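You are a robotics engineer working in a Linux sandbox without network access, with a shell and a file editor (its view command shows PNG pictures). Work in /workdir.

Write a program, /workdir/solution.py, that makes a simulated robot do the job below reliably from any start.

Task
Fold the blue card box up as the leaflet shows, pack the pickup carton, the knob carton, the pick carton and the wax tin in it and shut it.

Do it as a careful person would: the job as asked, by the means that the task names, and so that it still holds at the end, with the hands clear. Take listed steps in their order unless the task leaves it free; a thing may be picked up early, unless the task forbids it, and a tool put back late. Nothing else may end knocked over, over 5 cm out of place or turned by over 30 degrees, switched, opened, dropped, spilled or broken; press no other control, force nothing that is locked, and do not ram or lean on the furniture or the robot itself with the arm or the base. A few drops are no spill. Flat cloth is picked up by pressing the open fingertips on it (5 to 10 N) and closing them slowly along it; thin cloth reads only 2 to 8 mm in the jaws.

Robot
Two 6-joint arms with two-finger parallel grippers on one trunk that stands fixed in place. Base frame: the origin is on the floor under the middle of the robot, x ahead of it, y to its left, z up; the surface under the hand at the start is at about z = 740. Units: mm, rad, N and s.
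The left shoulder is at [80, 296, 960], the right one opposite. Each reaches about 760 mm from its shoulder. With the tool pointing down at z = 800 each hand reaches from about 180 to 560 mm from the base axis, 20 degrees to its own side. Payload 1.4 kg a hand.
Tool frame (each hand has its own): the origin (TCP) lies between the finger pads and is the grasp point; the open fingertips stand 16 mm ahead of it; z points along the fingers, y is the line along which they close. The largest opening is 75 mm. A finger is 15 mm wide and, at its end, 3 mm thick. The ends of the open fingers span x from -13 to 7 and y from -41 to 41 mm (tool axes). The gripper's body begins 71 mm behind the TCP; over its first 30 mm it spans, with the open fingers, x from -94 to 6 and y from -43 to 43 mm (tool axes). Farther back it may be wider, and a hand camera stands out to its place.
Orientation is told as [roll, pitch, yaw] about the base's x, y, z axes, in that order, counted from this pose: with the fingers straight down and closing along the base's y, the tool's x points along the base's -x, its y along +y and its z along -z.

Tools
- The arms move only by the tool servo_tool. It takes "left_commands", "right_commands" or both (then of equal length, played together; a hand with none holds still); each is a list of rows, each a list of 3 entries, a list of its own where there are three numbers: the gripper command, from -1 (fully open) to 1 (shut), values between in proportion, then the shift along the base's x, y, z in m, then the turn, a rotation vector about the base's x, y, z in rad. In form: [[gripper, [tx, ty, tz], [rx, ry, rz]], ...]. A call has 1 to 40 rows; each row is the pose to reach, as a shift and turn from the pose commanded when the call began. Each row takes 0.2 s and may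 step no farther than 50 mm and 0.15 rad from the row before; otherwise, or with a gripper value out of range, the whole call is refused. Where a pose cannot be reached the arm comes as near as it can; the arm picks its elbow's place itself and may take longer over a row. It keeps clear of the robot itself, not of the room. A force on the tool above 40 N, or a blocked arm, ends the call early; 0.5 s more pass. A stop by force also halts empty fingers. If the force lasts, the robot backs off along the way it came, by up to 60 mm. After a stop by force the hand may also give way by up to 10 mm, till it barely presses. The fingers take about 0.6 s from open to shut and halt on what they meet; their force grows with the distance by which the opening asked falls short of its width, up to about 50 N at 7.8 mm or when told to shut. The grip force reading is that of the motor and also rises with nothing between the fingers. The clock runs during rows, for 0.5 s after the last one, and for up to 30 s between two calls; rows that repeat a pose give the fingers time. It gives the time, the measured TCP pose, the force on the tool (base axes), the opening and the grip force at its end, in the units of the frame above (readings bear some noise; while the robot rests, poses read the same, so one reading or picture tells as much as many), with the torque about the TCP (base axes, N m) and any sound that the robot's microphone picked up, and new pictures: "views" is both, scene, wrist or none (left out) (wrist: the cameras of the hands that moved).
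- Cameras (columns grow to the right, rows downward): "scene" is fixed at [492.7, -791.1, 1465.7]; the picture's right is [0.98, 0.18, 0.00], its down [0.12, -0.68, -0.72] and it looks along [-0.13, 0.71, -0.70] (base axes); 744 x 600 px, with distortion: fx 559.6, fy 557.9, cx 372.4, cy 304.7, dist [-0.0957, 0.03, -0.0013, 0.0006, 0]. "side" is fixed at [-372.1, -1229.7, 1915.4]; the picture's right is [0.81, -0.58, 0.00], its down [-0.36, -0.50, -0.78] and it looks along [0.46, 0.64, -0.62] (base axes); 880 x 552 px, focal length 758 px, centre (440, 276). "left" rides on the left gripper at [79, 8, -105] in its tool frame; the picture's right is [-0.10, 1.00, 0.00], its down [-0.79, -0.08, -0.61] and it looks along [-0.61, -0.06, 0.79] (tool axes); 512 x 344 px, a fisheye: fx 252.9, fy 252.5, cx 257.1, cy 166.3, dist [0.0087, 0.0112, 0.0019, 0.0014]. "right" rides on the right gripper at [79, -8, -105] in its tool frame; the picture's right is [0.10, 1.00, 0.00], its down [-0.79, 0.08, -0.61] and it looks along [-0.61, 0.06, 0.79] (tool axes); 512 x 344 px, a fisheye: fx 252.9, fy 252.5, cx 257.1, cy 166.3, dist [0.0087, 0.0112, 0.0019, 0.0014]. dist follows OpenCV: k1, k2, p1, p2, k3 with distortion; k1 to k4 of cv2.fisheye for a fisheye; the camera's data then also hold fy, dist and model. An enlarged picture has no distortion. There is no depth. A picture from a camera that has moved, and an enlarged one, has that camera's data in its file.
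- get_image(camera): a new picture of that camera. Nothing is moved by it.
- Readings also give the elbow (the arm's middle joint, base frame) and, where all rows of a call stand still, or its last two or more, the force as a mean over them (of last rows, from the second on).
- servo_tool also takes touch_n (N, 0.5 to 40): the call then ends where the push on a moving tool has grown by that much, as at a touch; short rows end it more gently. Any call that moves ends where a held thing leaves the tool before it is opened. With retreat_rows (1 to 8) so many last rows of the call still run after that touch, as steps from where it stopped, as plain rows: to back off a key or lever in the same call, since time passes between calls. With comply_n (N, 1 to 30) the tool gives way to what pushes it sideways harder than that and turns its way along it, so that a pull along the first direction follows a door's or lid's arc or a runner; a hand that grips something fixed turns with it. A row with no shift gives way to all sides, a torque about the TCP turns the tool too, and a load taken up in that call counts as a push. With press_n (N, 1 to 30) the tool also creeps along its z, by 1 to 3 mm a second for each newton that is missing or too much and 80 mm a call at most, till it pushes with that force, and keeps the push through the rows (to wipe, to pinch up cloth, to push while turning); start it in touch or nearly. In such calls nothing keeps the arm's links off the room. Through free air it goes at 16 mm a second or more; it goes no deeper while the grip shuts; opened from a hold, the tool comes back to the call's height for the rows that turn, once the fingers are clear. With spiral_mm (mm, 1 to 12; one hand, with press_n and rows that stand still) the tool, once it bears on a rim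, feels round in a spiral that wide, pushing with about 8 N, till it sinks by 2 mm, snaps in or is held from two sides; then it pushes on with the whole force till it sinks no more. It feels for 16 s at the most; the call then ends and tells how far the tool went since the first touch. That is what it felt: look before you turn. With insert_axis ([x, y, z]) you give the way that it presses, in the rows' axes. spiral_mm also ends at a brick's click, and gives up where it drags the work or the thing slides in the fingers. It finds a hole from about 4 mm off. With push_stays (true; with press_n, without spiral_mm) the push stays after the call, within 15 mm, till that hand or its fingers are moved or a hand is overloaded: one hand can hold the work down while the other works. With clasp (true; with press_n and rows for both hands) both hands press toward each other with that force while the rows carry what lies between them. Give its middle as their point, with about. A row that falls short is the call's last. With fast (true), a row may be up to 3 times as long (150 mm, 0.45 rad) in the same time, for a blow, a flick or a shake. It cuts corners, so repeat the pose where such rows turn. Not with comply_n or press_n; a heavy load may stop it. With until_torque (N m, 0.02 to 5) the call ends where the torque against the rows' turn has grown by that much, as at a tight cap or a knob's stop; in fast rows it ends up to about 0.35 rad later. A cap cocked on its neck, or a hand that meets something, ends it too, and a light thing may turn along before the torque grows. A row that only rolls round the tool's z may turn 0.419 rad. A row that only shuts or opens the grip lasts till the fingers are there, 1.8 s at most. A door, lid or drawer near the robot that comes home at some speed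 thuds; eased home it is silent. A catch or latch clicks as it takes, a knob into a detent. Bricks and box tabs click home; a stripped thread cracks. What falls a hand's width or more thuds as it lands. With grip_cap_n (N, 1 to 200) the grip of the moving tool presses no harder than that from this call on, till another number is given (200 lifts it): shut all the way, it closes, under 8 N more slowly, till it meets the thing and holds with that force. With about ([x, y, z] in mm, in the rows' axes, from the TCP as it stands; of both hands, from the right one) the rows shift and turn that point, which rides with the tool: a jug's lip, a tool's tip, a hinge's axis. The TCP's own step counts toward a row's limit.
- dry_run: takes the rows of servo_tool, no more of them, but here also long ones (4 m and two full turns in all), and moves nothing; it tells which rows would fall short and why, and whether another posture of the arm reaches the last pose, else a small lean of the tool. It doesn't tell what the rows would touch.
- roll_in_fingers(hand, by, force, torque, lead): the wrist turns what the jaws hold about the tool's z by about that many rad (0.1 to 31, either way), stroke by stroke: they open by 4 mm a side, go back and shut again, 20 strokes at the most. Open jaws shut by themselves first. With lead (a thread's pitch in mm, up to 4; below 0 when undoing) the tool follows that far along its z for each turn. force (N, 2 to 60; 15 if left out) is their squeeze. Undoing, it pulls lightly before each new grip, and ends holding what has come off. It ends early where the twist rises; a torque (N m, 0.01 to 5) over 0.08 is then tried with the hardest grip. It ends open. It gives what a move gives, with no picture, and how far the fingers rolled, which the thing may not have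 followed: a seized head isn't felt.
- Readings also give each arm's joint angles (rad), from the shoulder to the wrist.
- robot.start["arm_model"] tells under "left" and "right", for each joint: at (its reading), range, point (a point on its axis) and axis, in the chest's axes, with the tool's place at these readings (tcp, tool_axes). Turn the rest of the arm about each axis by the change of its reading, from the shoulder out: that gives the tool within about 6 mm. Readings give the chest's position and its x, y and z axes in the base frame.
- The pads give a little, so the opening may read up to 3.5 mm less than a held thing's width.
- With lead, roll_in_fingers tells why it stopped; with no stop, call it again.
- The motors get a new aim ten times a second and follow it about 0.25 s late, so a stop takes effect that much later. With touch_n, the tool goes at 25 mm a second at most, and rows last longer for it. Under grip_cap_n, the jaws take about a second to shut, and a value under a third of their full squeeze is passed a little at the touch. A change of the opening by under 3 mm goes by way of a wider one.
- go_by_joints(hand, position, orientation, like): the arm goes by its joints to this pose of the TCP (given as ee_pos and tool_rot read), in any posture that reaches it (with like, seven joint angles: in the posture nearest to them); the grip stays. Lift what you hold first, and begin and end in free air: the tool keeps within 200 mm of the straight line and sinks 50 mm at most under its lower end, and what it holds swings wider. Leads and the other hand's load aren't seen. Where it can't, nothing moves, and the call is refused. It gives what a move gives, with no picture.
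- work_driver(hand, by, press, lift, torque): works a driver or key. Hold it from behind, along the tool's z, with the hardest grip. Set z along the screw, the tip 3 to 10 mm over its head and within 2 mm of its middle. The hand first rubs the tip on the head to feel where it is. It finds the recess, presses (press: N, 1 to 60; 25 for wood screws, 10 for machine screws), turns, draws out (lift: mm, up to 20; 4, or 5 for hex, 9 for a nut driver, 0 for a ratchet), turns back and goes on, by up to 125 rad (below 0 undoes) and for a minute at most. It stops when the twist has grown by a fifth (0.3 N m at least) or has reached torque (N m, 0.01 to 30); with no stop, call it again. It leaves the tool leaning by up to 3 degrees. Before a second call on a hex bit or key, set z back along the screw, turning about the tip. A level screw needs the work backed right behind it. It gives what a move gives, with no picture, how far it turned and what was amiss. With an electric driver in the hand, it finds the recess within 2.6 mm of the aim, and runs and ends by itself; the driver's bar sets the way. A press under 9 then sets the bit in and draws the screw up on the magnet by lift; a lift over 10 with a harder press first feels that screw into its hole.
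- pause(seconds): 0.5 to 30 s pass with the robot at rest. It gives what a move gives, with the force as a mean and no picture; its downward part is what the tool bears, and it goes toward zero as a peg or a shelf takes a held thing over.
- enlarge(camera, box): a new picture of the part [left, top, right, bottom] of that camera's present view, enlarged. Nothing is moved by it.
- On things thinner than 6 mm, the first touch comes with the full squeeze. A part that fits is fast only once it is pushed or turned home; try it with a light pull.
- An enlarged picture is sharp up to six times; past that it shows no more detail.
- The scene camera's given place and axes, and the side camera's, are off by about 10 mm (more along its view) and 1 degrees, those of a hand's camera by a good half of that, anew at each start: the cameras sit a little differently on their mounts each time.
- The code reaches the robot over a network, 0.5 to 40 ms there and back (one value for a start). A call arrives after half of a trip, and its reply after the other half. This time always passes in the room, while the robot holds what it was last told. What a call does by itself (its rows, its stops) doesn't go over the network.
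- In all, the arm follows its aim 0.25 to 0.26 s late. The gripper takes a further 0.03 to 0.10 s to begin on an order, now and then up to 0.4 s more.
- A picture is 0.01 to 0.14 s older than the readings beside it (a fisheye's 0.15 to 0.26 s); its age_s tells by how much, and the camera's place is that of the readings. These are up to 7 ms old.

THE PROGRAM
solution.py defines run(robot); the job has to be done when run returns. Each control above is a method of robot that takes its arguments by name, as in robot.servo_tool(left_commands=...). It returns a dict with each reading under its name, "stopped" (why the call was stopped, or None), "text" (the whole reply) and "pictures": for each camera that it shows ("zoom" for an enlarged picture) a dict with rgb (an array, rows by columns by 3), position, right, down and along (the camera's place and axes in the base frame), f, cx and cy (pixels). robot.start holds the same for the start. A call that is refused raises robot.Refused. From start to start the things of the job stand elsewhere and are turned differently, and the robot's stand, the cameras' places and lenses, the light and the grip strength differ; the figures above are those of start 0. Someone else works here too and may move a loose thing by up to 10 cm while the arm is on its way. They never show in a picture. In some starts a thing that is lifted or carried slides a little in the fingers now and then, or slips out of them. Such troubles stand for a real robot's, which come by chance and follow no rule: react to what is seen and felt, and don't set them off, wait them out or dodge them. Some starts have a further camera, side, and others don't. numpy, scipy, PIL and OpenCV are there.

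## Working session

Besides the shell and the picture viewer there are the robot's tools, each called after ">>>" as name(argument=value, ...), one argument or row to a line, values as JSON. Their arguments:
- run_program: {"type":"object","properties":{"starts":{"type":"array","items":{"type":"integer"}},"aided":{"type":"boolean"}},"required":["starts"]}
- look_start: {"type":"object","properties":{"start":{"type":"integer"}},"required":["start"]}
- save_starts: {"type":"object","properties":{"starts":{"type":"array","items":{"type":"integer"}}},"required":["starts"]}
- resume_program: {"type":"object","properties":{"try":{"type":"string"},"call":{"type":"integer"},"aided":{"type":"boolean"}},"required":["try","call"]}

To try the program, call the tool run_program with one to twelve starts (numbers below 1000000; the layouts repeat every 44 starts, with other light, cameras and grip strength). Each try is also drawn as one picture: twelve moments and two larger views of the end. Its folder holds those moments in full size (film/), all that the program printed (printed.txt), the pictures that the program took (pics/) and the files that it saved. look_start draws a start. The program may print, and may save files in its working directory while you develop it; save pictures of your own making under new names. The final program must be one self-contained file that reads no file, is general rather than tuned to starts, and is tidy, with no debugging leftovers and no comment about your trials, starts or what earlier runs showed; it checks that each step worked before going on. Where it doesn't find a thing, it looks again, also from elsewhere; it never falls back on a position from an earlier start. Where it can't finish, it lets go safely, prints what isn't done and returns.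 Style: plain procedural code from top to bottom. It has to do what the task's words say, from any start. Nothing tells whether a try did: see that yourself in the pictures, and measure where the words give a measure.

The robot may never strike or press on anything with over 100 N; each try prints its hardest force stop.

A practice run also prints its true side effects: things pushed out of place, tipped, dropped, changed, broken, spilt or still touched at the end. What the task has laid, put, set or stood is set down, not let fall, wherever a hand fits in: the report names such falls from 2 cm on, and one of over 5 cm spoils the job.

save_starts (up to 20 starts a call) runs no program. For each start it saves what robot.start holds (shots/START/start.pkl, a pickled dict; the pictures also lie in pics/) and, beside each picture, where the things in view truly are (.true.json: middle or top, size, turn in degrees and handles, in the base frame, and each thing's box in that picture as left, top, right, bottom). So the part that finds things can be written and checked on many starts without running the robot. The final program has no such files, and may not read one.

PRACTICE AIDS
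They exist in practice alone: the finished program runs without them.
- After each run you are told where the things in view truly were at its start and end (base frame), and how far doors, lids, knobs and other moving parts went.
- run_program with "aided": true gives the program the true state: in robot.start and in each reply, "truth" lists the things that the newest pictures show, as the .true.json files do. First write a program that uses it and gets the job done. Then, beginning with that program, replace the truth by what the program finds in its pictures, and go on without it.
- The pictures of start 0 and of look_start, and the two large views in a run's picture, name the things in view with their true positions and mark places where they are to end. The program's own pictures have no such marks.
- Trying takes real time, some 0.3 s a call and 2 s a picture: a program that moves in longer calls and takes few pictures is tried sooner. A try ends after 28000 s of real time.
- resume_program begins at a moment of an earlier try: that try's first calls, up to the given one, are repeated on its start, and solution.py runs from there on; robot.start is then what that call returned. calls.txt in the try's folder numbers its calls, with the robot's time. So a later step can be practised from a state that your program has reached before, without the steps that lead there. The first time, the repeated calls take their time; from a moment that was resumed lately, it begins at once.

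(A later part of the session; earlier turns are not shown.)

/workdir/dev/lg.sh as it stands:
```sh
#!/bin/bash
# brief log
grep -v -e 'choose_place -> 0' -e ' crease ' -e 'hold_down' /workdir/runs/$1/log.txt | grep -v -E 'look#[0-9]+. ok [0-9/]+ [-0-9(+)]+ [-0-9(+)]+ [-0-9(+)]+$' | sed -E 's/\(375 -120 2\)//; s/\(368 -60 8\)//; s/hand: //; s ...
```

```bash
cd /workdir/dev; ./lg.sh 091_start7;  ./lg.sh 091_start10
```

```text
 0 0 == 0 finding the things cpu 0
 27 54 room 156.0 588.0 pickup[533. 142. -2.] knob c[507. -49. 9.] pick c[499. 68. 46.] wax ti[339. 91. 0.]
 27 54 == 1 the side walls cpu 9
 27 54 choose_place -> 2 (405 -195 7) 2s
 27 54 fold side+ 84 96 153 158
 27 54 make_room -> P(17 {right, flip: 1, along: 0, pitch: 3} None) 1s
 27 54 lift side+ right {right, flip: 1, along: 0, pitch: 3}
 43 77 STOP stopped in row 13 (right hand): the arm was blocked (hand on something outside); the commanded pose is now the measured one
 45 82 !! Setback stopped in row 13 (right hand): the arm was blocked (hand on something outside); the commanded pose is now the measured one
 45 82 back_off
 50 92 look#14r ok 91/92 302(+4) -177(+9) 7(+1) S+=14/14
 50 92 bend side+ 153 
 50 92 make_room -> P(15 {right, flip: 1, along: 0, pitch: 0} (30, 50)) 1s
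 70 123 TEXT ched as far as the arm can: row 1 (row 1: the arm would meet the other arm; short by 11.0 mm and 0.0
 72 125 !! Setback the arm fell short
 72 125 back_off
 76 130 bend side+ 153 
 78 134 look#17r ok 68/93 313(+15) -189(-1) 2(-3) S+=87/77 FE+=-15?/-1 BE+=-15?/-1
 78 134 make_room -> P(16 {right, flip: 1, along: 0, pitch: 0} (30, 50)) 3s
 80 138 look#18l ok 93/105 308(+10) -183(+5) 6(+1) S+=77/77 FE+=-15?/-1 BE+=-1/-1
 82 140 STOP stopped in row 9 (left hand): the arm was blocked (hand on something outside); the commanded pose is now the measured one
 84 144 !! Setback stopped in row 9 (left hand): the arm was blocked (hand on something outside); the commanded pose is now the measured one
 84 144 back_off
 87 147 bend side+ 153 
 89 150 look#19r ok 75/91 310(+12) -184(+5) 6(+1) FE+=-15?/-1
 89 150 make_room -> P(14 {right, flip: 1, along: 0, pitch: 0} (30, 50)) 2s
 91 153 look#20l ok 94/104 308(+10) -183(+6) 6(+1) FE+=-15?/-1
 93 155 STOP stopped in row 9 (left hand): the arm was blocked (hand on something outside); the commanded pose is now the measured one
 95 159 !! Setback stopped in row 9 (left hand): the arm was blocked (hand on something outside); the commanded pose is now the measured one
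 95 159 back_off
 99 163 bend side+ 153 
 101 167 look#21r ok 86/92 307(+8) -184(+6) 6(+1) FE+=-15?/-1
 101 167 make_room -> P(13 {right, flip: 1, along: 0, pitch: 0} (30, 50)) 2s
 103 170 look#22l ok 84/103 307(+8) -185(+5) 6(+1) FE+=-15?/-1
 106 172 STOP stopped in row 9 (left hand): the arm was blocked (hand on something outside); the commanded pose is now the measured one
 108 176 !! Setback stopped in row 9 (left hand): the arm was blocked (hand on something outside); the commanded pose is now the measured one
 108 176 back_off
 111 180 bend side+ 153 
 113 182 look#23r ok 98/100 308(+8) -186(+5) 6(+1) FE+=-1/-1
 113 182 make_room -> P(14 {right, flip: 1, along: 0, pitch: 0} (30, 50)) 2s
 117 186 STOP stopped in row 9 (left hand): the arm was blocked (hand on something outside); the commanded pose is now the measured one
 119 191 !! Setback stopped in row 9 (left hand): the arm was blocked (hand on something outside); the commanded pose is now the measured one
 119 191 !! Failure stopped in row 9 (left hand): the arm was blocked (hand on something outside); the commanded pose is now the measured one
 0 0 == 0 finding the things cpu 0
 27 57 room 156.0 616.0 pickup[532. 134. 2.] knob c[487. 66. 8.] pick c[271. 63. 37.] wax ti[194. 189. 15.]
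 27 57 == 1 the side walls cpu 8
 27 57 fold side- 84 96 153 158
 27 57 make_room -> P(20 {right, flip: -1, along: 0, pitch: 3} None) 1s
 27 57 lift side- right {right, flip: -1, along: 0, pitch: 3}
 46 87 look#14r ok 51/52 380(+10) -205(+7) 31(+2) S-=17/17
 46 87 bend side- 153 
 46 87 make_room -> P(19 {right, flip: -1, along: 0, pitch: 0} (60, 50)) 1s
 69 126 look#17r ok 91/103 380(+10) -205(+7) 30(+1) S-=90/90 FE-=-15?/-30 BE-=-15?/-30
 69 126 fold side+ 84 96 153 158
 69 126 make_room -> P(16 {right, flip: 1, along: 0, pitch: 3} None) 1s
 70 132 lift side+ right {right, flip: 1, along: 0, pitch: 3}
 72 135 look#18r ok 68/69 381(+11) -205(+7) 30(+1) FE-=-15? BE-=-32
 88 156 look#19r ok 1/39 381(+12) -205(+7) 30(+1) S+=5?/10 FE-=-15?
 90 162 look#20r ok 106/107 379(+10) -204(+8) 30(+1) S+=10/10 FE-=-15?
 90 162 bend side+ 153 
 90 162 make_room -> P(14 {right, flip: -1, along: 0, pitch: 0} (-60, 15)) 1s
 93 172 look#21l ok 49/56 379(+10) -206(+6) 30(+1) FE-=-31/-30
 115 206 look#23r ok 68/72 379(+9) -205(+8) 30(+1) S+=79/79 FE+=-15?/-1 BE+=-15?/-1
 115 206 bend side+ 158 
 115 206 make_room -> P(17 {right, flip: 1, along: 0, pitch: 0} (0, 50)) 0s
 117 211 look#24l ok 67/71 379(+9) -207(+6) 30(+1) FE+=-15?/-1 BE+=-15?/-1
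 122 226 look#25r ok 76/76 378(+8) -207(+7) 30(+1) FE+=-15?/-1 BE+=-0/-1
 138 249 look#26r ok 71/73 378(+8) -208(+6) 30(+1) S+=79/80 FE+=-15?/-1 BE+=0/-1
 138 249 bend side+ 158 
 138 249 make_room -> P(17 {right, flip: 1, along: 0, pitch: 0} (0, 50)) 0s
 140 253 look#27l ok 59/68 379(+9) -207(+7) 30(+1) FE+=-15?/-1
 145 258 look#28r ok 84/84 379(+8) -208(+7) 30(+1) FE+=-15?/-1
 160 280 look#29r ok 78/79 379(+8) -209(+6) 30(+1) S+=79/80 FE+=-15?/-1 BE+=0/-1
 160 280 bend side+ 158 
 160 280 make_room -> P(17 {right, flip: 1, along: 0, pitch: 0} (0, 50)) 1s
 162 283 look#30l ok 60/88 379(+8) -208(+7) 30(+1) FE+=-15?/-1
 166 289 look#31r ok 82/84 379(+8) -209(+6) 30(+1) FE+=-15?/-1
 181 311 look#32r ok 78/79 379(+8) -209(+6) 30(+1) S+=79/80 FE+=-15?/-1 BE+=0/-1
 181 311 bend side+ 158 
 181 311 make_room -> P(17 {right, flip: 1, along: 0, pitch: 0} (0, 50)) 1s
 183 315 look#33l ok 71/72 379(+8) -211(+4) 30(+1) FE+=-15?/-1
 188 322 look#34r ok 77/78 379(+8) -211(+4) 30(+1) FE+=-15?/-1
 203 344 look#35r ok 69/72 379(+8) -210(+5) 30(+1) S+=79/81 FE+=-15?/-1 BE+=0/-1
 203 344 bend side+ 158 
 203 344 make_room -> P(17 {right, flip: 1, along: 0, pitch: 0} (0, 50)) 1s
 205 347 look#36l ok 70/71 379(+8) -211(+4) 30(+1) S+=78/81 FE+=-15?/-1
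 210 354 look#37r ok 77/78 379(+8) -211(+4) 30(+1) FE+=-15?/-1
 225 375 look#38r ok 68/70 380(+9) -211(+4) 30(+1) S+=79/81 FE+=-15?/-1 BE+=0/-1
 225 375 == 2 the front ears cpu 27
 225 375 choose_place -> 99 (360 -170 12) 20s
 225 375 move_box (360 -170 12)
 228 405 look#39r ok 78/104 381(+10) -209(+6) 30(+1) FE+=-15?
 236 416 look#40r ok 81/113 360(+9) -168(+8) 12(+1) FE+=-15?
 236 416 choose_place -> 2 (390 -120 -8) 30s
 236 416 put_aside knob carton .
 236 416 pick_up knob carton {left, yaw: 0, pitch: -12}
 238 450 look#41l ok 28/28 359(+8) -167(+9) 12(+1) FE+=-0/-1
 238 450 item knob carton 0.96 [485. 65. 8.] [ 480. 55. 752. -174.]
 243 458 put_down knob carton {left, yaw: 0, pitch: -12} . 0
 253 469 item knob carton 0.95 [427. 173. 1.] [423. 164. 752. 179.]
 253 469 put_aside pick carton .
 253 469 pick_up pick carton {left, yaw: 0, pitch: 0}
 255 472 item pick carton 0.94 [271. 58. 31.] [ 267. 52. 749. -149.]
 261 480 put_down pick carton {left, yaw: 0, pitch: 0} . 0
 271 492 item pick carton 0.90 [281. 173. 150.] [278. 167. 749. 149.]
 271 492 move_box (390 -120 -8)
 283 516 make_room -> P(3 {left, pitch: -6} (0, -50)) 54s
 283 516 make_room -> P(19 {right, flip: 1, along: -35, pitch: -3} None) 0s
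 284 518 lift inner right {right, flip: 1, along: -35, pitch: -3}
 298 534 STOP stopped in row 1 (right hand): the held thing left the tool; the commanded pose is now the measured one
 308 551 look#50r ok 49/53 388(+9) -121(+10) -8(+1) IW=3/0
 308 551 make_room -> P(19 {right, flip: 1, along: -35, pitch: -3} None) 0s
 308 551 lift inner right {right, flip: 1, along: -35, pitch: 3}
 326 578 look#52r ok 49/54 388(+9) -121(+10) -8(+1) IW=3/1
 326 578 make_room -> P(19 {right, flip: 1, along: -35, pitch: -3} None) 0s
 326 578 lift inner right {right, flip: 1, along: -35, pitch: 0}
 328 582 look#53r ok 68/87 387(+8) -121(+10) -8(+1) IW=4/1
 344 605 look#54r ok 52/54 388(+9) -122(+9) -8(+1) IW=19?/16
 346 611 look#55l ok 98/101 386(+7) -122(+9) -8(+1) IW=15/16
 346 611 fold front ear+ 79 100 145 
 346 611 bend front ear+ 145 
 346 611 make_room -> P(18 {left, yaw: 0, lean: 20, pitch: -30} (0, -50)) 0s
 362 642 look#58l ok 63/68 387(+8) -123(+8) -7(+2) S+=77/71 FE+=83/84
 362 642 fold side+ 85 96 96 102
 362 642 bend side+ 96 
 362 642 make_room -> P(19 {right, flip: 1, along: 0, pitch: 12} (-30, 50)) 0s
 365 653 look#59l ok 110/113 387(+8) -123(+8) -8(+1) S+=72/71
 378 672 look#61r ok 68/70 388(+9) -125(+6) -8(+1) S+=82/81
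 378 672 bend side+ 102 
 378 672 make_room -> P(19 {right, flip: 1, along: 0, pitch: 12} (-30, 50)) 0s
 394 691 look#64r ok 58/66 387(+9) -124(+7) -8(+1) S+=82/81
 394 691 bend side+ 102 
 394 691 make_room -> P(19 {right, flip: 1, along: 0, pitch: 12} (-30, 50)) 0s
 396 693 look#65l ok 116/120 386(+8) -123(+8) -8(+1) IW=12/16
 400 698 look#66r ok 66/69 387(+9) -124(+7) -8(+1) IW=12/16
 409 709 look#67r ok 64/66 387(+9) -124(+7) -8(+1) S+=82/81
 409 709 bend side+ 102 
 409 709 make_room -> P(19 {right, flip: 1, along: 0, pitch: 12} (-30, 50)) 0s
 411 711 look#68l ok 116/120 386(+8) -123(+8) -8(+1) IW=12/16
 415 716 look#69r ok 64/66 386(+8) -124(+7) -8(+1) IW=12/16
 424 727 look#70r ok 63/65 387(+9) -124(+7) -8(+1) IW=12/16 S+=82/81
 424 727 bend side+ 102 
 424 727 make_room -> P(19 {right, flip: 1, along: 0, pitch: 12} (-30, 50)) 0s
 426 730 look#71l ok 111/115 386(+8) -123(+8) -8(+1) IW=12/16
 430 734 look#72r ok 61/66 386(+8) -124(+7) -8(+1) IW=12/16
 439 745 look#73r ok 63/67 387(+9) -124(+7) -8(+1) IW=12/16 S+=81/81
 439 745 bend side+ 102 
 439 745 make_room -> P(19 {right, flip: 1, along: 0, pitch: 12} (-30, 50)) 0s
 441 748 look#74l ok 113/118 385(+7) -123(+8) -8(+1) IW=12/16
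 446 753 look#75r ok 66/70 386(+8) -124(+7) -8(+1) IW=12/16
 455 764 look#76r ok 65/68 386(+8) -124(+7) -8(+1) IW=12/15 S+=82/81
 455 764 fold front ear- 79 100 145 
 455 764 bend front ear- 145 
 455 764 make_room -> P(21 {left, yaw: 0, lean: 20, pitch: 0} (0, -50)) 0s
 458 778 look#77r ok 85/91 386(+8) -124(+7) -8(+1) IW=15
 473 808 look#79l ok 106/135 386(+8) -124(+7) -8(+1) S-=83/82 FE-=89/88
 473 808 fold side- 85 96 96 102
 473 808 bend side- 96 
 473 808 make_room -> P(14 {right, flip: 1, along: 0, pitch: 0} (0, 50)) 1s
 490 835 look#82r ok 52/72 384(+7) -124(+7) -8(+1) S-=91/90
 490 835 == 3 the front wall cpu 95
 490 835 roll_front
 490 835 move_box 
 502 852 look#84r ok 56/60 372(+3) -127(+2) 1(+1) S+=83/73 FE+=84/94
 502 852 make_room -> P(21 {left, pitch: -6} (0, -50)) 3s
 505 862 look#85r ok 69/82 374(+4) -124(+5) 1(+1) S+=82/73 FE+=84/91
 511 871 look#86l ok 95/105 377(+7) -123(+6) 1(+1) S+=80/73
 534 898 STOP stopped in row 3 (left hand): the force on the tool passed its limit at 40 N (the readings are from after the stop); the commanded
 536 901 !! Setback stopped in row 3 (left hand): the force on the tool passed its limit at 40 N (the readings are from after the stop); the commanded
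 536 901 back_off
 541 906 roll_front
 543 908 look#87r ok 101/154 384(+14) -125(-5) -1(-0) FW=70?/87 WT=50?/38 IW=45?/103 S+=80/88 FE+=83/89 S-=93/91
 543 908 make_room -> P(12 {left, pitch: -6} (0, -50)) 2s
 545 912 look#88r BAD 5/70 384(+14) -125(-5) -1(-0) FW=70?/87 WT=50?/38 IW=45?/103 S+=80/88 FE+=83/89
 545 912 !! Setback the box is not as expected
 545 912 back_off
 549 916 roll_front
 551 919 look#89r BAD 1/119 384(+16) -125(-8) -1(-0) FW=70?/87 WT=50?/38 IW=45?/103 S+=80/88 FE+=83/89
 553 922 look#90r BAD 14/163 384(+16) -125(-8) -1(-0) FW=70?/87 WT=50?/37 IW=45?/103 S+=80/88 FE+=83/89
 555 925 look#91r ok 91/150 390(+22) -113(+4) -1(+0) FW=70?/87 WT=50?/37 IW=45?/103 S+=80/88 FE+=83/89 S-=94/90
 555 925 make_room -> P(19 {left, pitch: -6} (0, -50)) 4s
 557 929 look#92r BAD 2/110 390(+22) -113(+4) -1(+0) FW=70?/87 WT=50?/37 IW=45?/103 S+=80/88 FE+=83/89 S-=94/90
 557 929 !! Setback the box is not as expected
 557 929 back_off
 561 934 roll_front
 563 938 look#93r BAD 32/192 390(+22) -113(+2) -1(+0) FW=70?/87 WT=50?/37 IW=45?/102 S+=80/88 FE+=83/89 S-=94/90
 565 942 look#94r BAD 6/154 390(+22) -113(+2) -1(+0) FW=70?/87 WT=50?/37 IW=45?/102 S+=80/88 FE+=83/89 S-=94/90
 567 945 look#95r ok 55/89 371(+3) -110(+5) 1(+2) FW=70?/87 WT=50?/37 IW=45?/102 S+=80/88 FE+=83/89
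 567 945 make_room -> P(21 {left, pitch: -6} (0, -50)) 4s
 569 948 look#96r BAD 11/110 371(+3) -110(+5) 1(+2) FW=70?/86 WT=50?/37 IW=45?/102 S+=80/88 FE+=83/89
 569 948 !! Setback the box is not as expected
 569 948 back_off
 570 948 STOP stopped in row 1 (left hand): the held thing left the tool; the commanded pose is now the measured one
 577 956 roll_front
 579 959 look#97r ok 71/130 375(+8) -132(+8) 1(+2) FW=70?/52 WT=50?/27 IW=45?/72
 579 959 make_room -> P(16 {left, pitch: -6} (0, -50)) 1s
 581 962 look#98r ok 74/109 376(+9) -132(+8) 1(+2) FW=70?/52 WT=50?/27 IW=45?/72
 585 969 look#99l ok 41/70 377(+10) -132(+8) 1(+2) FW=70?/52 WT=50?/27 IW=45?/72
 612 1006 STOP stopped in row 8 (left hand): the held thing left the tool; the commanded pose is now the measured one
 620 1017 press_front {left, pitch: -6}
 626 1022 STOP stopped in row 4 (left hand): the force on the tool passed its limit at 40 N (the readings are from after the stop); the commanded
 628 1024 !! Setback stopped in row 4 (left hand): the force on the tool passed its limit at 40 N (the readings are from after the stop); the commanded
```

```bash
cd /workdir/dev; ./lg.sh 091_start5 | cut -c1-140; cat off.py
```

```text
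 0 0 == 0 finding the things cpu 0
 27 59 sight pickup carton
 29 63 item pickup carton 0.27 [208. 395. 93.] [516. 97. 753. 101.]
 31 65 item pickup carton 0.76 [542. 90. 97.] [516. 97. 753. 101.]
 31 65 item knob carton 0.90 [255. 127. 9.] [ 239. 124. 752. -170.]
 31 65 item knob carton 0.00 None [ 239. 124. 752. -170.]
 31 65 item knob carton 0.00 None [ 239. 124. 752. -170.]
 31 65 item knob carton 0.00 None [ 239. 124. 752. -170.]
 31 65 item knob carton 0.00 None [ 239. 124. 752. -170.]
 31 65 item knob carton 0.00 None [ 239. 124. 752. -170.]
 31 65 item knob carton 0.00 None [ 239. 124. 752. -170.]
 31 65 item knob carton 0.00 None [ 239. 124. 752. -170.]
 31 65 item knob carton 0.00 None [ 239. 124. 752. -170.]
 31 65 item knob carton 0.00 None [ 239. 124. 752. -170.]
 31 65 item knob carton 0.00 None [ 239. 124. 752. -170.]
 31 65 item knob carton 0.81 [254. 123. 4.] [ 239. 124. 752. -170.]
 31 65 item pick carton 0.78 [451. 271. 64.] [431. 266. 749. 63.]
 31 65 item pick carton 0.84 [450. 264. 60.] [431. 266. 749. 63.]
 31 65 item pick carton 0.06 [ 494. -877. 142.] [431. 266. 749. 63.]
 31 65 item pick carton 0.00 None [431. 266. 749. 63.]
 31 65 item pick carton 0.84 [448. 263. 62.] [431. 266. 749. 63.]
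 31 65 item pick carton 0.81 [445. 267. 153.] [431. 266. 749. 63.]
 31 65 item pick carton 0.00 None [431. 266. 749. 63.]
 31 65 item pick carton 0.00 None [431. 266. 749. 63.]
 31 65 item pick carton 0.00 None [431. 266. 749. 63.]
 31 65 item pick carton 0.00 None [431. 266. 749. 63.]
 31 65 item pick carton 0.00 None [431. 266. 749. 63.]
 31 65 item pick carton 0.00 None [431. 266. 749. 63.]
 31 65 item wax tin 0.75 [349. 145. 36.] [332. 144. 749. 94.]
 31 65 item wax tin 0.87 [349. 140. 45.] [332. 144. 749. 94.]
 31 65 item wax tin 0.00 None [332. 144. 749. 94.]
 31 65 item wax tin 0.00 None [332. 144. 749. 94.]
 31 65 item wax tin 0.85 [348. 137. 32.] [332. 144. 749. 94.]
 31 65 item wax tin 0.00 None [332. 144. 749. 94.]
 31 65 item wax tin 0.00 None [332. 144. 749. 94.]
 31 65 item wax tin 0.00 None [332. 144. 749. 94.]
 31 65 item wax tin 0.00 None [332. 144. 749. 94.]
 31 65 item wax tin 0.00 None [332. 144. 749. 94.]
 31 65 item wax tin 0.00 None [332. 144. 749. 94.]
 31 65 item wax tin 0.00 None [332. 144. 749. 94.]
 31 65 room 200.0 632.0 pickup[542. 90. 97.] knob c[255. 127. 9.] pick c[450. 264. 60.] wax ti[349. 140. 45.]
 31 65 == 1 the side walls cpu 9
 31 65 choose_place -> 1 (360 -145 25) 1s
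 31 65 fold side- 84 96 153 158
 31 65 make_room -> P(19 {right, flip: -1, along: 0, pitch: -3} None) 1s
 31 65 lift side- right {right, flip: -1, along: 0, pitch: -3}
 50 97 look#16r ok 49/49 385(+9) -145(-6) 25(-0) S-=16/15
 50 97 bend side- 153 
 50 97 make_room -> P(19 {right, flip: -1, along: 0, pitch: 0} (60, 50)) 1s
 73 133 look#19r ok 87/104 388(+12) -145(-6) 24(-2) S-=91/92 FE-=-15?/-37 BE-=-15?/-37
 73 133 fold side+ 84 96 153 158
 73 133 move_box 
 77 152 look#20r ok 93/100 388(+12) -144(-5) 24(-2) FE-=-15?/-37 BE-=-15?/-37
 85 163 look#21r ok 93/100 372(+11) -118(-3) 3(-1) FE-=-15?/-37 BE-=-15?/-37
 85 163 make_room -> P(21 {right, flip: 1, along: 0, pitch: 3} None) 4s
 85 163 lift side+ right {right, flip: 1, along: 0, pitch: 3}
 88 174 look#22r ok 68/68 373(+12) -120(-5) 2(-2) FE-=-15? BE-=-36
 101 188 STOP stopped in row 13 (right hand): the arm was blocked (hand on something outside); the commanded pose is now the measured one
 103 193 !! Setback stopped in row 13 (right hand): the arm was blocked (hand on something outside); the commanded pose is now the measured 
 103 193 back_off
 108 201 look#23r ok 180/187 377(+14) -120(-4) 2(-2) S+=7/7 FE-=-15?/-37
 108 201 make_room -> P(21 {right, flip: 1, along: 0, pitch: 3} None) 0s
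 108 201 lift side+ right {right, flip: 1, along: 0, pitch: 3}
 110 206 look#24r ok 65/67 377(+14) -121(-5) 2(-2) FE-=-15?
 123 219 STOP stopped in row 13 (right hand): the arm was blocked; the commanded pose is now the measured one
 125 224 !! Setback stopped in row 13 (right hand): the arm was blocked; the commanded pose is now the measured one
 125 224 back_off
 130 232 look#25r ok 101/102 380(+11) -120(-5) 2(-1) S+=19/19 FE-=-15?
 130 232 bend side+ 153 
 130 232 make_room -> P(19 {right, flip: 1, along: 0, pitch: 12} (-30, 50)) 0s
 132 237 look#26l ok 71/74 380(+11) -122(-7) 2(-1) FE-=-38/-36
 149 258 TEXT ched as far as the arm can: row 1 (row 1: the arm would meet the other arm; short by 4.0 mm and 0.01
 151 261 !! Setback the arm fell short
 151 261 back_off
 155 266 bend side+ 153 
 157 271 look#28r ok 102/112 381(+13) -120(-4) 1(-1) S+=77/78 FE+=-15?/-1 BE+=-15?/-1
 157 271 make_room -> P(19 {right, flip: 1, along: 0, pitch: 0} (-60, -20)) 2s
 160 277 look#29l ok 45/47 381(+13) -120(-4) 1(-1) FE+=-15?/-1 BE+=2/-1
 165 286 look#30r ok 59/63 380(+12) -121(-5) 1(-1) FE+=-15?/-1
 180 308 look#31r ok 53/56 379(+11) -122(-6) 1(-1) S+=79/81 FE+=-15?/-1 BE+=0/-1
 180 308 bend side+ 158 
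 180 308 make_room -> P(17 {right, flip: 1, along: 0, pitch: 0} (-60, -20)) 1s
 182 312 look#32l ok 46/48 379(+11) -122(-6) 1(-1) FE+=-15?/-1
 186 318 look#33r ok 59/61 379(+11) -123(-7) 1(-1) FE+=-15?/-1
 197 329 TEXT ched as far as the arm can: row 1 (row 1: the arm would meet the other arm; short by 5.0 mm and 0.01
 198 331 !! Setback the arm fell short
 198 331 back_off
 202 336 bend side+ 158 
 204 339 look#34l ok 70/112 375(+14) -112(-15) 1(-0) S+=75/81 FE+=-15?/-1 BE+=-15/-1
 204 339 make_room -> P(16 {right, flip: 1, along: 0, pitch: 0} (-60, -50)) 3s
 206 344 look#35l ok 60/81 375(+14) -108(-11) 1(-0) FE+=-15?/-1 BE+=-12/-1
 210 350 look#36r ok 50/65 374(+13) -107(-10) 0(-1) FE+=-15?/-1 BE+=-11/-1
 225 373 look#37r ok 56/59 374(+13) -106(-9) 0(-1) S+=81/83 FE+=-15?/-1 BE+=1/-1
 225 373 bend side+ 158 
 225 373 make_room -> P(19 {right, flip: 1, along: 0, pitch: 12} (-30, 50)) 1s
 227 377 look#38l ok 71/78 373(+12) -104(-7) 0(-1) S+=80/83 FE+=-15?/-1
 231 382 look#39r ok 63/68 373(+12) -104(-7) 0(-1) FE+=-15?/-1
 247 406 look#40r ok 59/76 373(+12) -104(-7) 0(-1) S+=82/83 FE+=-15?/-1 BE+=-15?/-1
 247 406 bend side+ 158 
 247 406 make_room -> P(19 {right, flip: 1, along: 0, pitch: 12} (-30, 50)) 1s
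 249 410 look#41l ok 71/78 374(+13) -104(-7) 0(-1) FE+=-15?/-1 BE+=-4?/-1
 253 415 look#42r ok 65/69 373(+12) -105(-8) 0(-1) FE+=-15?/-1 BE+=-2/-1
 269 439 look#43r ok 59/70 374(+12) -104(-7) 0(-1) S+=82/83 FE+=-15?/-1 BE+=-15?/-1
 269 439 bend side+ 158 
 269 439 make_room -> P(19 {right, flip: 1, along: 0, pitch: 12} (-30, 50)) 1s
 271 443 look#44l ok 72/77 373(+11) -105(-8) 0(-1) FE+=-15?/-1 BE+=-4?/-1
 275 448 look#45r ok 63/67 374(+12) -104(-7) 0(-1) FE+=-15?/-1 BE+=-1/-1
 292 472 look#46r ok 60/76 374(+12) -105(-8) 0(-1) S+=82/83 FE+=-15?/-1 BE+=-15?/-1
 292 472 bend side+ 158 
 292 472 make_room -> P(19 {right, flip: 1, along: 0, pitch: 12} (-30, 50)) 1s
 294 476 look#47l ok 75/77 373(+11) -105(-8) 0(-1) FE+=-15?/-1 BE+=-4/-1
 298 482 look#48r ok 64/68 373(+11) -105(-8) -0(-1) FE+=-15?/-1 BE+=-3/-1
 315 507 look#49r ok 60/76 374(+12) -105(-8) 0(-1) S+=82/83 FE+=-15?/-1 BE+=-15?/-1
 315 507 == 2 the front ears cpu 43
 315 507 move_box (375 -120 -8)
 319 531 look#50r ok 96/105 374(+12) -104(-7) 0(-1) FE+=-1 BE+=-15?
 327 542 look#51r ok 95/107 377(+11) -118(-7) -8(-1) BE+=-15?
 327 542 make_room -> P(12 {left, pitch: -6} (0, -50)) 10s
 327 542 make_room -> P(19 {right, flip: 1, along: -35, pitch: -3} None) 0s
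 327 542 lift inner right {right, flip: 1, along: -35, pitch: -3}
 329 547 look#52r ok 90/101 377(+11) -119(-8) -8(-1) BE+=-2
 347 573 look#53r ok 55/57 378(+12) -118(-5) -8(-1) IW=19/15
 347 573 fold front ear+ 79 100 145 
 347 573 bend front ear+ 145 
 347 573 make_room -> P(18 {left, yaw: 0, lean: 20, pitch: -30} (0, -50)) 0s
 364 607 look#56l ok 64/67 378(+12) -121(-8) -7(-0) S+=78/72 FE+=82/83
 364 607 fold side+ 85 96 96 102
 364 607 bend side+ 96 
 364 607 make_room -> P(19 {right, flip: 1, along: 0, pitch: 12} (-30, 50)) 0s
 367 617 look#57l ok 100/108 378(+12) -121(-8) -8(-1) S+=74/72
 379 636 look#59r ok 70/72 379(+13) -122(-9) -8(-1) S+=84/83
 379 636 bend side+ 102 
 379 636 make_room -> P(19 {right, flip: 1, along: 45, pitch: 0} (-30, 50)) 0s
 392 654 look#62r ok 47/49 378(+13) -122(-9) -8(-1) S+=83/83
 392 654 bend side+ 102 
 392 654 make_room -> P(19 {right, flip: 1, along: 45, pitch: 0} (-30, 50)) 0s
 407 672 look#65r ok 45/47 378(+13) -122(-9) -8(-1) S+=83/83
 407 672 bend side+ 102 
 407 672 make_room -> P(19 {right, flip: 1, along: 45, pitch: 0} (-30, 50)) 0s
 409 675 look#66l ok 101/110 376(+11) -121(-8) -8(-1) IW=11/15
 414 681 look#67r ok 48/50 376(+11) -122(-9) -8(-1) IW=11/15
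 423 692 look#68r ok 46/47 377(+12) -122(-9) -8(-1) IW=11/15 S+=82/83
 423 692 bend side+ 102 
 423 692 make_room -> P(20 {right, flip: -1, along: 0, pitch: 0} (-30, 50)) 0s
 425 694 look#69l ok 103/110 376(+11) -121(-8) -8(-1) IW=11/15
 430 710 look#70r BAD 15/44 376(+11) -121(-8) -8(-1) IW=11/15
 430 710 !! Setback the box is not as expected
 430 710 back_off
 433 712 TEXT ched as far as the arm can: row 7 (row 7: the arm would meet the other arm; short by 17.0 mm and 0.0
 435 715 !! Setback the arm fell short
 435 715 back_off
 436 715 TEXT ched as far as the arm can: row 1 (row 1: the arm would meet the other arm; short by 6.0 mm and 0.0 
 439 718 bend side+ 102 
 441 723 look#71l ok 115/126 376(+11) -121(-8) -8(-1) IW=11/15
 441 723 make_room -> P(20 {right, flip: -1, along: 0, pitch: 0} (-30, 50)) 2s
 443 728 look#72l ok 101/111 376(+11) -121(-8) -8(-1) IW=11/15
 447 733 look#73r BAD 12/37 376(+11) -121(-8) -8(-1) IW=11/15
 447 733 !! Setback the box is not as expected
 447 733 back_off
 450 735 TEXT ched as far as the arm can: row 7 (row 7: the arm would meet the other arm; short by 16.0 mm and 0.0
 452 738 !! Setback the arm fell short
 452 738 back_off
 453 738 TEXT ched as far as the arm can: row 1 (row 1: the arm would meet the other arm; short by 5.0 mm and 0.0 
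 456 741 bend side+ 102 
 457 741 TEXT ched as far as the arm can: row 1 (row 1: the arm would meet the other arm; short by 24.0 mm and 0.1
 458 744 look#74l ok 101/113 374(+9) -121(-8) -8(-1) IW=10/15
 458 744 make_room -> P(21 {right, flip: -1, along: 0, pitch: 0} (-30, 50)) 2s
 461 750 look#75l ok 86/103 376(+11) -121(-8) -8(-1) IW=11/15
 467 761 look#76r ok 19/29 375(+10) -121(-8) -8(-1) IW=11/15
 471 764 TEXT ched as far as the arm can: row 3 (row 3: the arm would meet the other arm; short by 3.0 mm and 0.0 
 476 772 look#77r ok 25/27 375(+10) -122(-9) -8(-1) IW=11/15 S+=80/83
 476 772 bend side+ 102 
 476 772 make_room -> P(20 {right, flip: -1, along: 0, pitch: 0} (-30, 50)) 0s
 489 791 TEXT ched as far as the arm can: row 5 (row 5: the arm would meet the other arm; short by 3.0 mm and 0.0 
 490 793 !! Setback the arm fell short
 490 793 back_off
 494 798 bend side+ 102 
 496 805 look#80r ok 100/109 373(+10) -121(-9) -8(-1) S+=83/83
 496 805 make_room -> P(21 {right, flip: -1, along: 0, pitch: 0} (0, 50)) 2s
 512 830 look#83r ok 32/37 374(+11) -120(-8) -8(-1) S+=81/83
 512 830 fold front ear- 79 100 145 
 512 830 bend front ear- 145 
 512 830 choose_place -> 1 (390 -170 -8) 27s
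 512 830 move_box (390 -170 -8)
 526 882 make_room -> P(11 {left, yaw: 0, lean: 20, pitch: 0} (30, -50)) 28s
 543 917 look#88l ok 98/118 392(+12) -169(-10) -8(-1) S-=83/83 FE-=90/90
 543 917 fold side- 85 96 96 102
 543 917 bend side- 96 
 543 917 make_room -> P(14 {left, flip: -1, along: 45, pitch: 12} (0, -50)) 5s
 560 951 look#91l ok 72/86 390(+10) -169(-10) -8(-1) S-=94/92
 560 951 == 3 the front wall cpu 104
 560 951 roll_front
 560 951 move_box 
 573 979 look#93r ok 86/93 373(+8) -123(-9) 1(-2) S-=93/89
 573 979 make_room -> P(21 {left, pitch: -6} (0, -50)) 3s
 597 1016 STOP stopped in row 2 (left hand): the held thing left the tool; the commanded pose is now the measured one
 603 1022 STOP stopped in row 2 (left hand): the held thing left the tool; the commanded pose is now the measured one
 618 1045 press_front {left, pitch: -6}
 628 1059 look#96l BAD 0/57 375(-39) -124(-63) 1(-50) FW=90?/90 WT=90?/60 IW=90?/120 BW=0/-6 S+=84/89 FE+=83/90
 630 1063 look#97l BAD 0/56 375(-43) -124(+1) 1(-28) FW=90?/90 WT=90?/60 IW=90?/120 BW=0/-10 S+=84/88 FE+=83/90 BE-=-37/21
 632 1067 look#98l BAD 0/63 375(-48) -124(-49) 1(-48) FW=90?/90 WT=90?/60 IW=90?/119 BW=0/-4 S+=84/89 FE+=83/90 BE-=-37/4
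 634 1072 look#99l BAD 0/60 375(-41) -124(+3) 1(-16) FW=90?/90 WT=90?/59 IW=90?/121 BW=0/-17 S+=84/88 FE+=83/90 BE-=-37/49
 636 1076 look#100r BAD 0/161 375(-20) -124(-34) 1(-2) FW=90?/90 WT=90?/60 IW=90?/120 BW=0/-12 S+=84/88 FE+=83/90 BE-=-37/86
 638 1082 look#101l BAD 0/60 375(-61) -124(-68) 1(-61) FW=90?/90 WT=90?/60 IW=90?/120 S+=84/88 FE+=83/90 BE-=-37/46
 638 1082 !! Failure the box cannot be made out
"""offline helpers: loads the sources into this namespace"""
import glob,time,sys,pickle,json,os
exec(''.join(open(f).read() for f in sorted(glob.glob('/workdir/dev/src/[0-9]_*.py'))))
np.set_printoptions(precision=1,suppress=True,linewidth=170)
def boot(r):
    now.clear(); now.update(r)
    for h in SIDE: arms[h]=dict(goal=measured(h),aim=measured(h),lead=np.zeros(6),offset=np.zeros(6),hold=None)
    start_belief(r)
def truth_of(s):
    T={}
    for f in glob.glob(f'/workdir/shots/{s}/pics/*.true.json'):
        for t in json.load(open(f))['things']: T[t['name']]=t
    return T
def overlay(shot,mean=None,k=1.5,g=0.7):
    mean=belief['mean'] if mean is None else mean
    im=(255*(np.clip(shot.rgb,0,255)/255)**g).astype(np.uint8); im[shot.seen==0]//=2
    im=cv2.resize(im,None,fx=k,fy=k,interpolation=cv2.INTER_CUBIC)
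    e=edges_in_view(shot,mean); there=agreement(shot,mean)[2]
    for p,t in zip(e.pixels,there): cv2.circle(im,tuple(np.round((p+.5)*k-.5).astype(int).tolist()),1,(0,255,0) if t else (255,0,0),-1)
    return im
def montage(ims,cols,path='/tmp/m.png'):
    ims=list(ims)
    while len(ims)%cols: ims.append(ims[0]*0)
    cv2.imwrite(path,np.vstack([np.hstack(ims[i:i+cols]) for i in range(0,len(ims),cols)])[...,::-1])
def rundir(r): return glob.glob(f'/workdir/runs/{r}*')[0] if not os.path.isdir(f'/workdir/runs/{r}') else f'/workdir/runs/{r}'
def load_shot(r,k):
    d=rundir(r); S=pickle.load(open(f'{d}/shot{k:03d}.pkl','rb'))
    if lenses.get('_r')!=d: lenses.update(pickle.load(open(f'{d}/lenses.pkl','rb'))); lenses['_r']=d
    belief.update({a:b.copy() for a,b in S['belief'].items()}); box.update(state_of(belief['mean'])); room.update(S['room'])
    s=Shot(*S['shot']); s=s._replace(others=np.vstack([s.others]+[s.others[-1:]]*(len(BALLS)-len(s.others)))); lenses[s.hand].pop('wood',None)
    if S['wood'] is not None: lenses[s.hand]['wood']=S['wood']
    for h in SIDE: arms[h]=dict(goal=Way(np.zeros(3),np.eye(3),0,S['load']),offset=np.zeros(6),hold=None)
    return coloured_shot(s._replace(rgb=s.rgb.astype(np.float32))),S
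def label(im,t):
    cv2.putText(im,t,(4,14),0,0.5,(255,255,0),1); return im
def show(pairs,cols=3,k=1.0,again=False):
    ims=[]
    for r,n in pairs:
        s,S=load_shot(r,n)
        if again: ok=study(s); m=belief['mean']
        else: m=S['after']
        ims.append(label(overlay(s,m,k),f'{r[-7:]} #{n}'))
    montage(ims,cols)
exec(open('/workdir/dev/x/log.py').read().split("def say")[0].split('TRACE=[]')[1])
def T_of(r):
    T={}
    for t in r.get('truth',[]):
        n=t['name']
        if n=='blue card box': T.update(x=t['centre'][0],y=t['centre'][1],turn=wrapped(t['yaw']+180))
        elif 'now' in t and 'blue' in n: T[AB[n[14:]]]=t['now']
        elif n in ITEMS: T[n]=np.r_[t['centre'],t['yaw']]
    return T
_TR={}
def trace(r):
    if r not in _TR: _TR[r]={t['n']:t for t in pickle.load(open(rundir(r)+'/trace.pkl','rb'))}
    return _TR[r]
def at_call(r,n):
    t=trace(r)[n]; now.clear(); now.update(t['r']); box.update(t['box'])
    for h in SIDE: arms[h]={a:Way(*b) if a in('goal','aim') else b for a,b in t['arms'][h].items()}
    return t
def calls(r,a,b,hand=None,name=None,keys=()):
    for n in range(a,b+1):
        if n not in trace(r): continue
        t=at_call(r,n); T=T_of(now); hs=[h for h in SIDE if h+'_commands' in t['k']] or ([hand] if hand else [])
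        for h in hs:
            if hand and h!=hand: continue
            o,ax=hinge(box,name) if name else frame(box)[::-1]
            def loc(w): return (w.p+w.R@TIP-o)@ax
            g,m=goal(h),true_pose(h)
            print(n,h[0],t['k'].get(h+'_commands',t['name']),'goal',loc(g),f'g{g.gap:.0f}','load',g.load[:3]@ax,'err',loc(m)-loc(g),'rot',deg(to_rotvec(m.R@g.R.T))@ax,f"gap {m.gap:.1f} ff {now[h+'_finger_force']:.1f} F",np.array(now[h+'_wrist_force'])@ax,*[f'{short(k)}={T[k]:.0f}' for k in keys if k in T],(now.get('stopped') or '')[:40])
```

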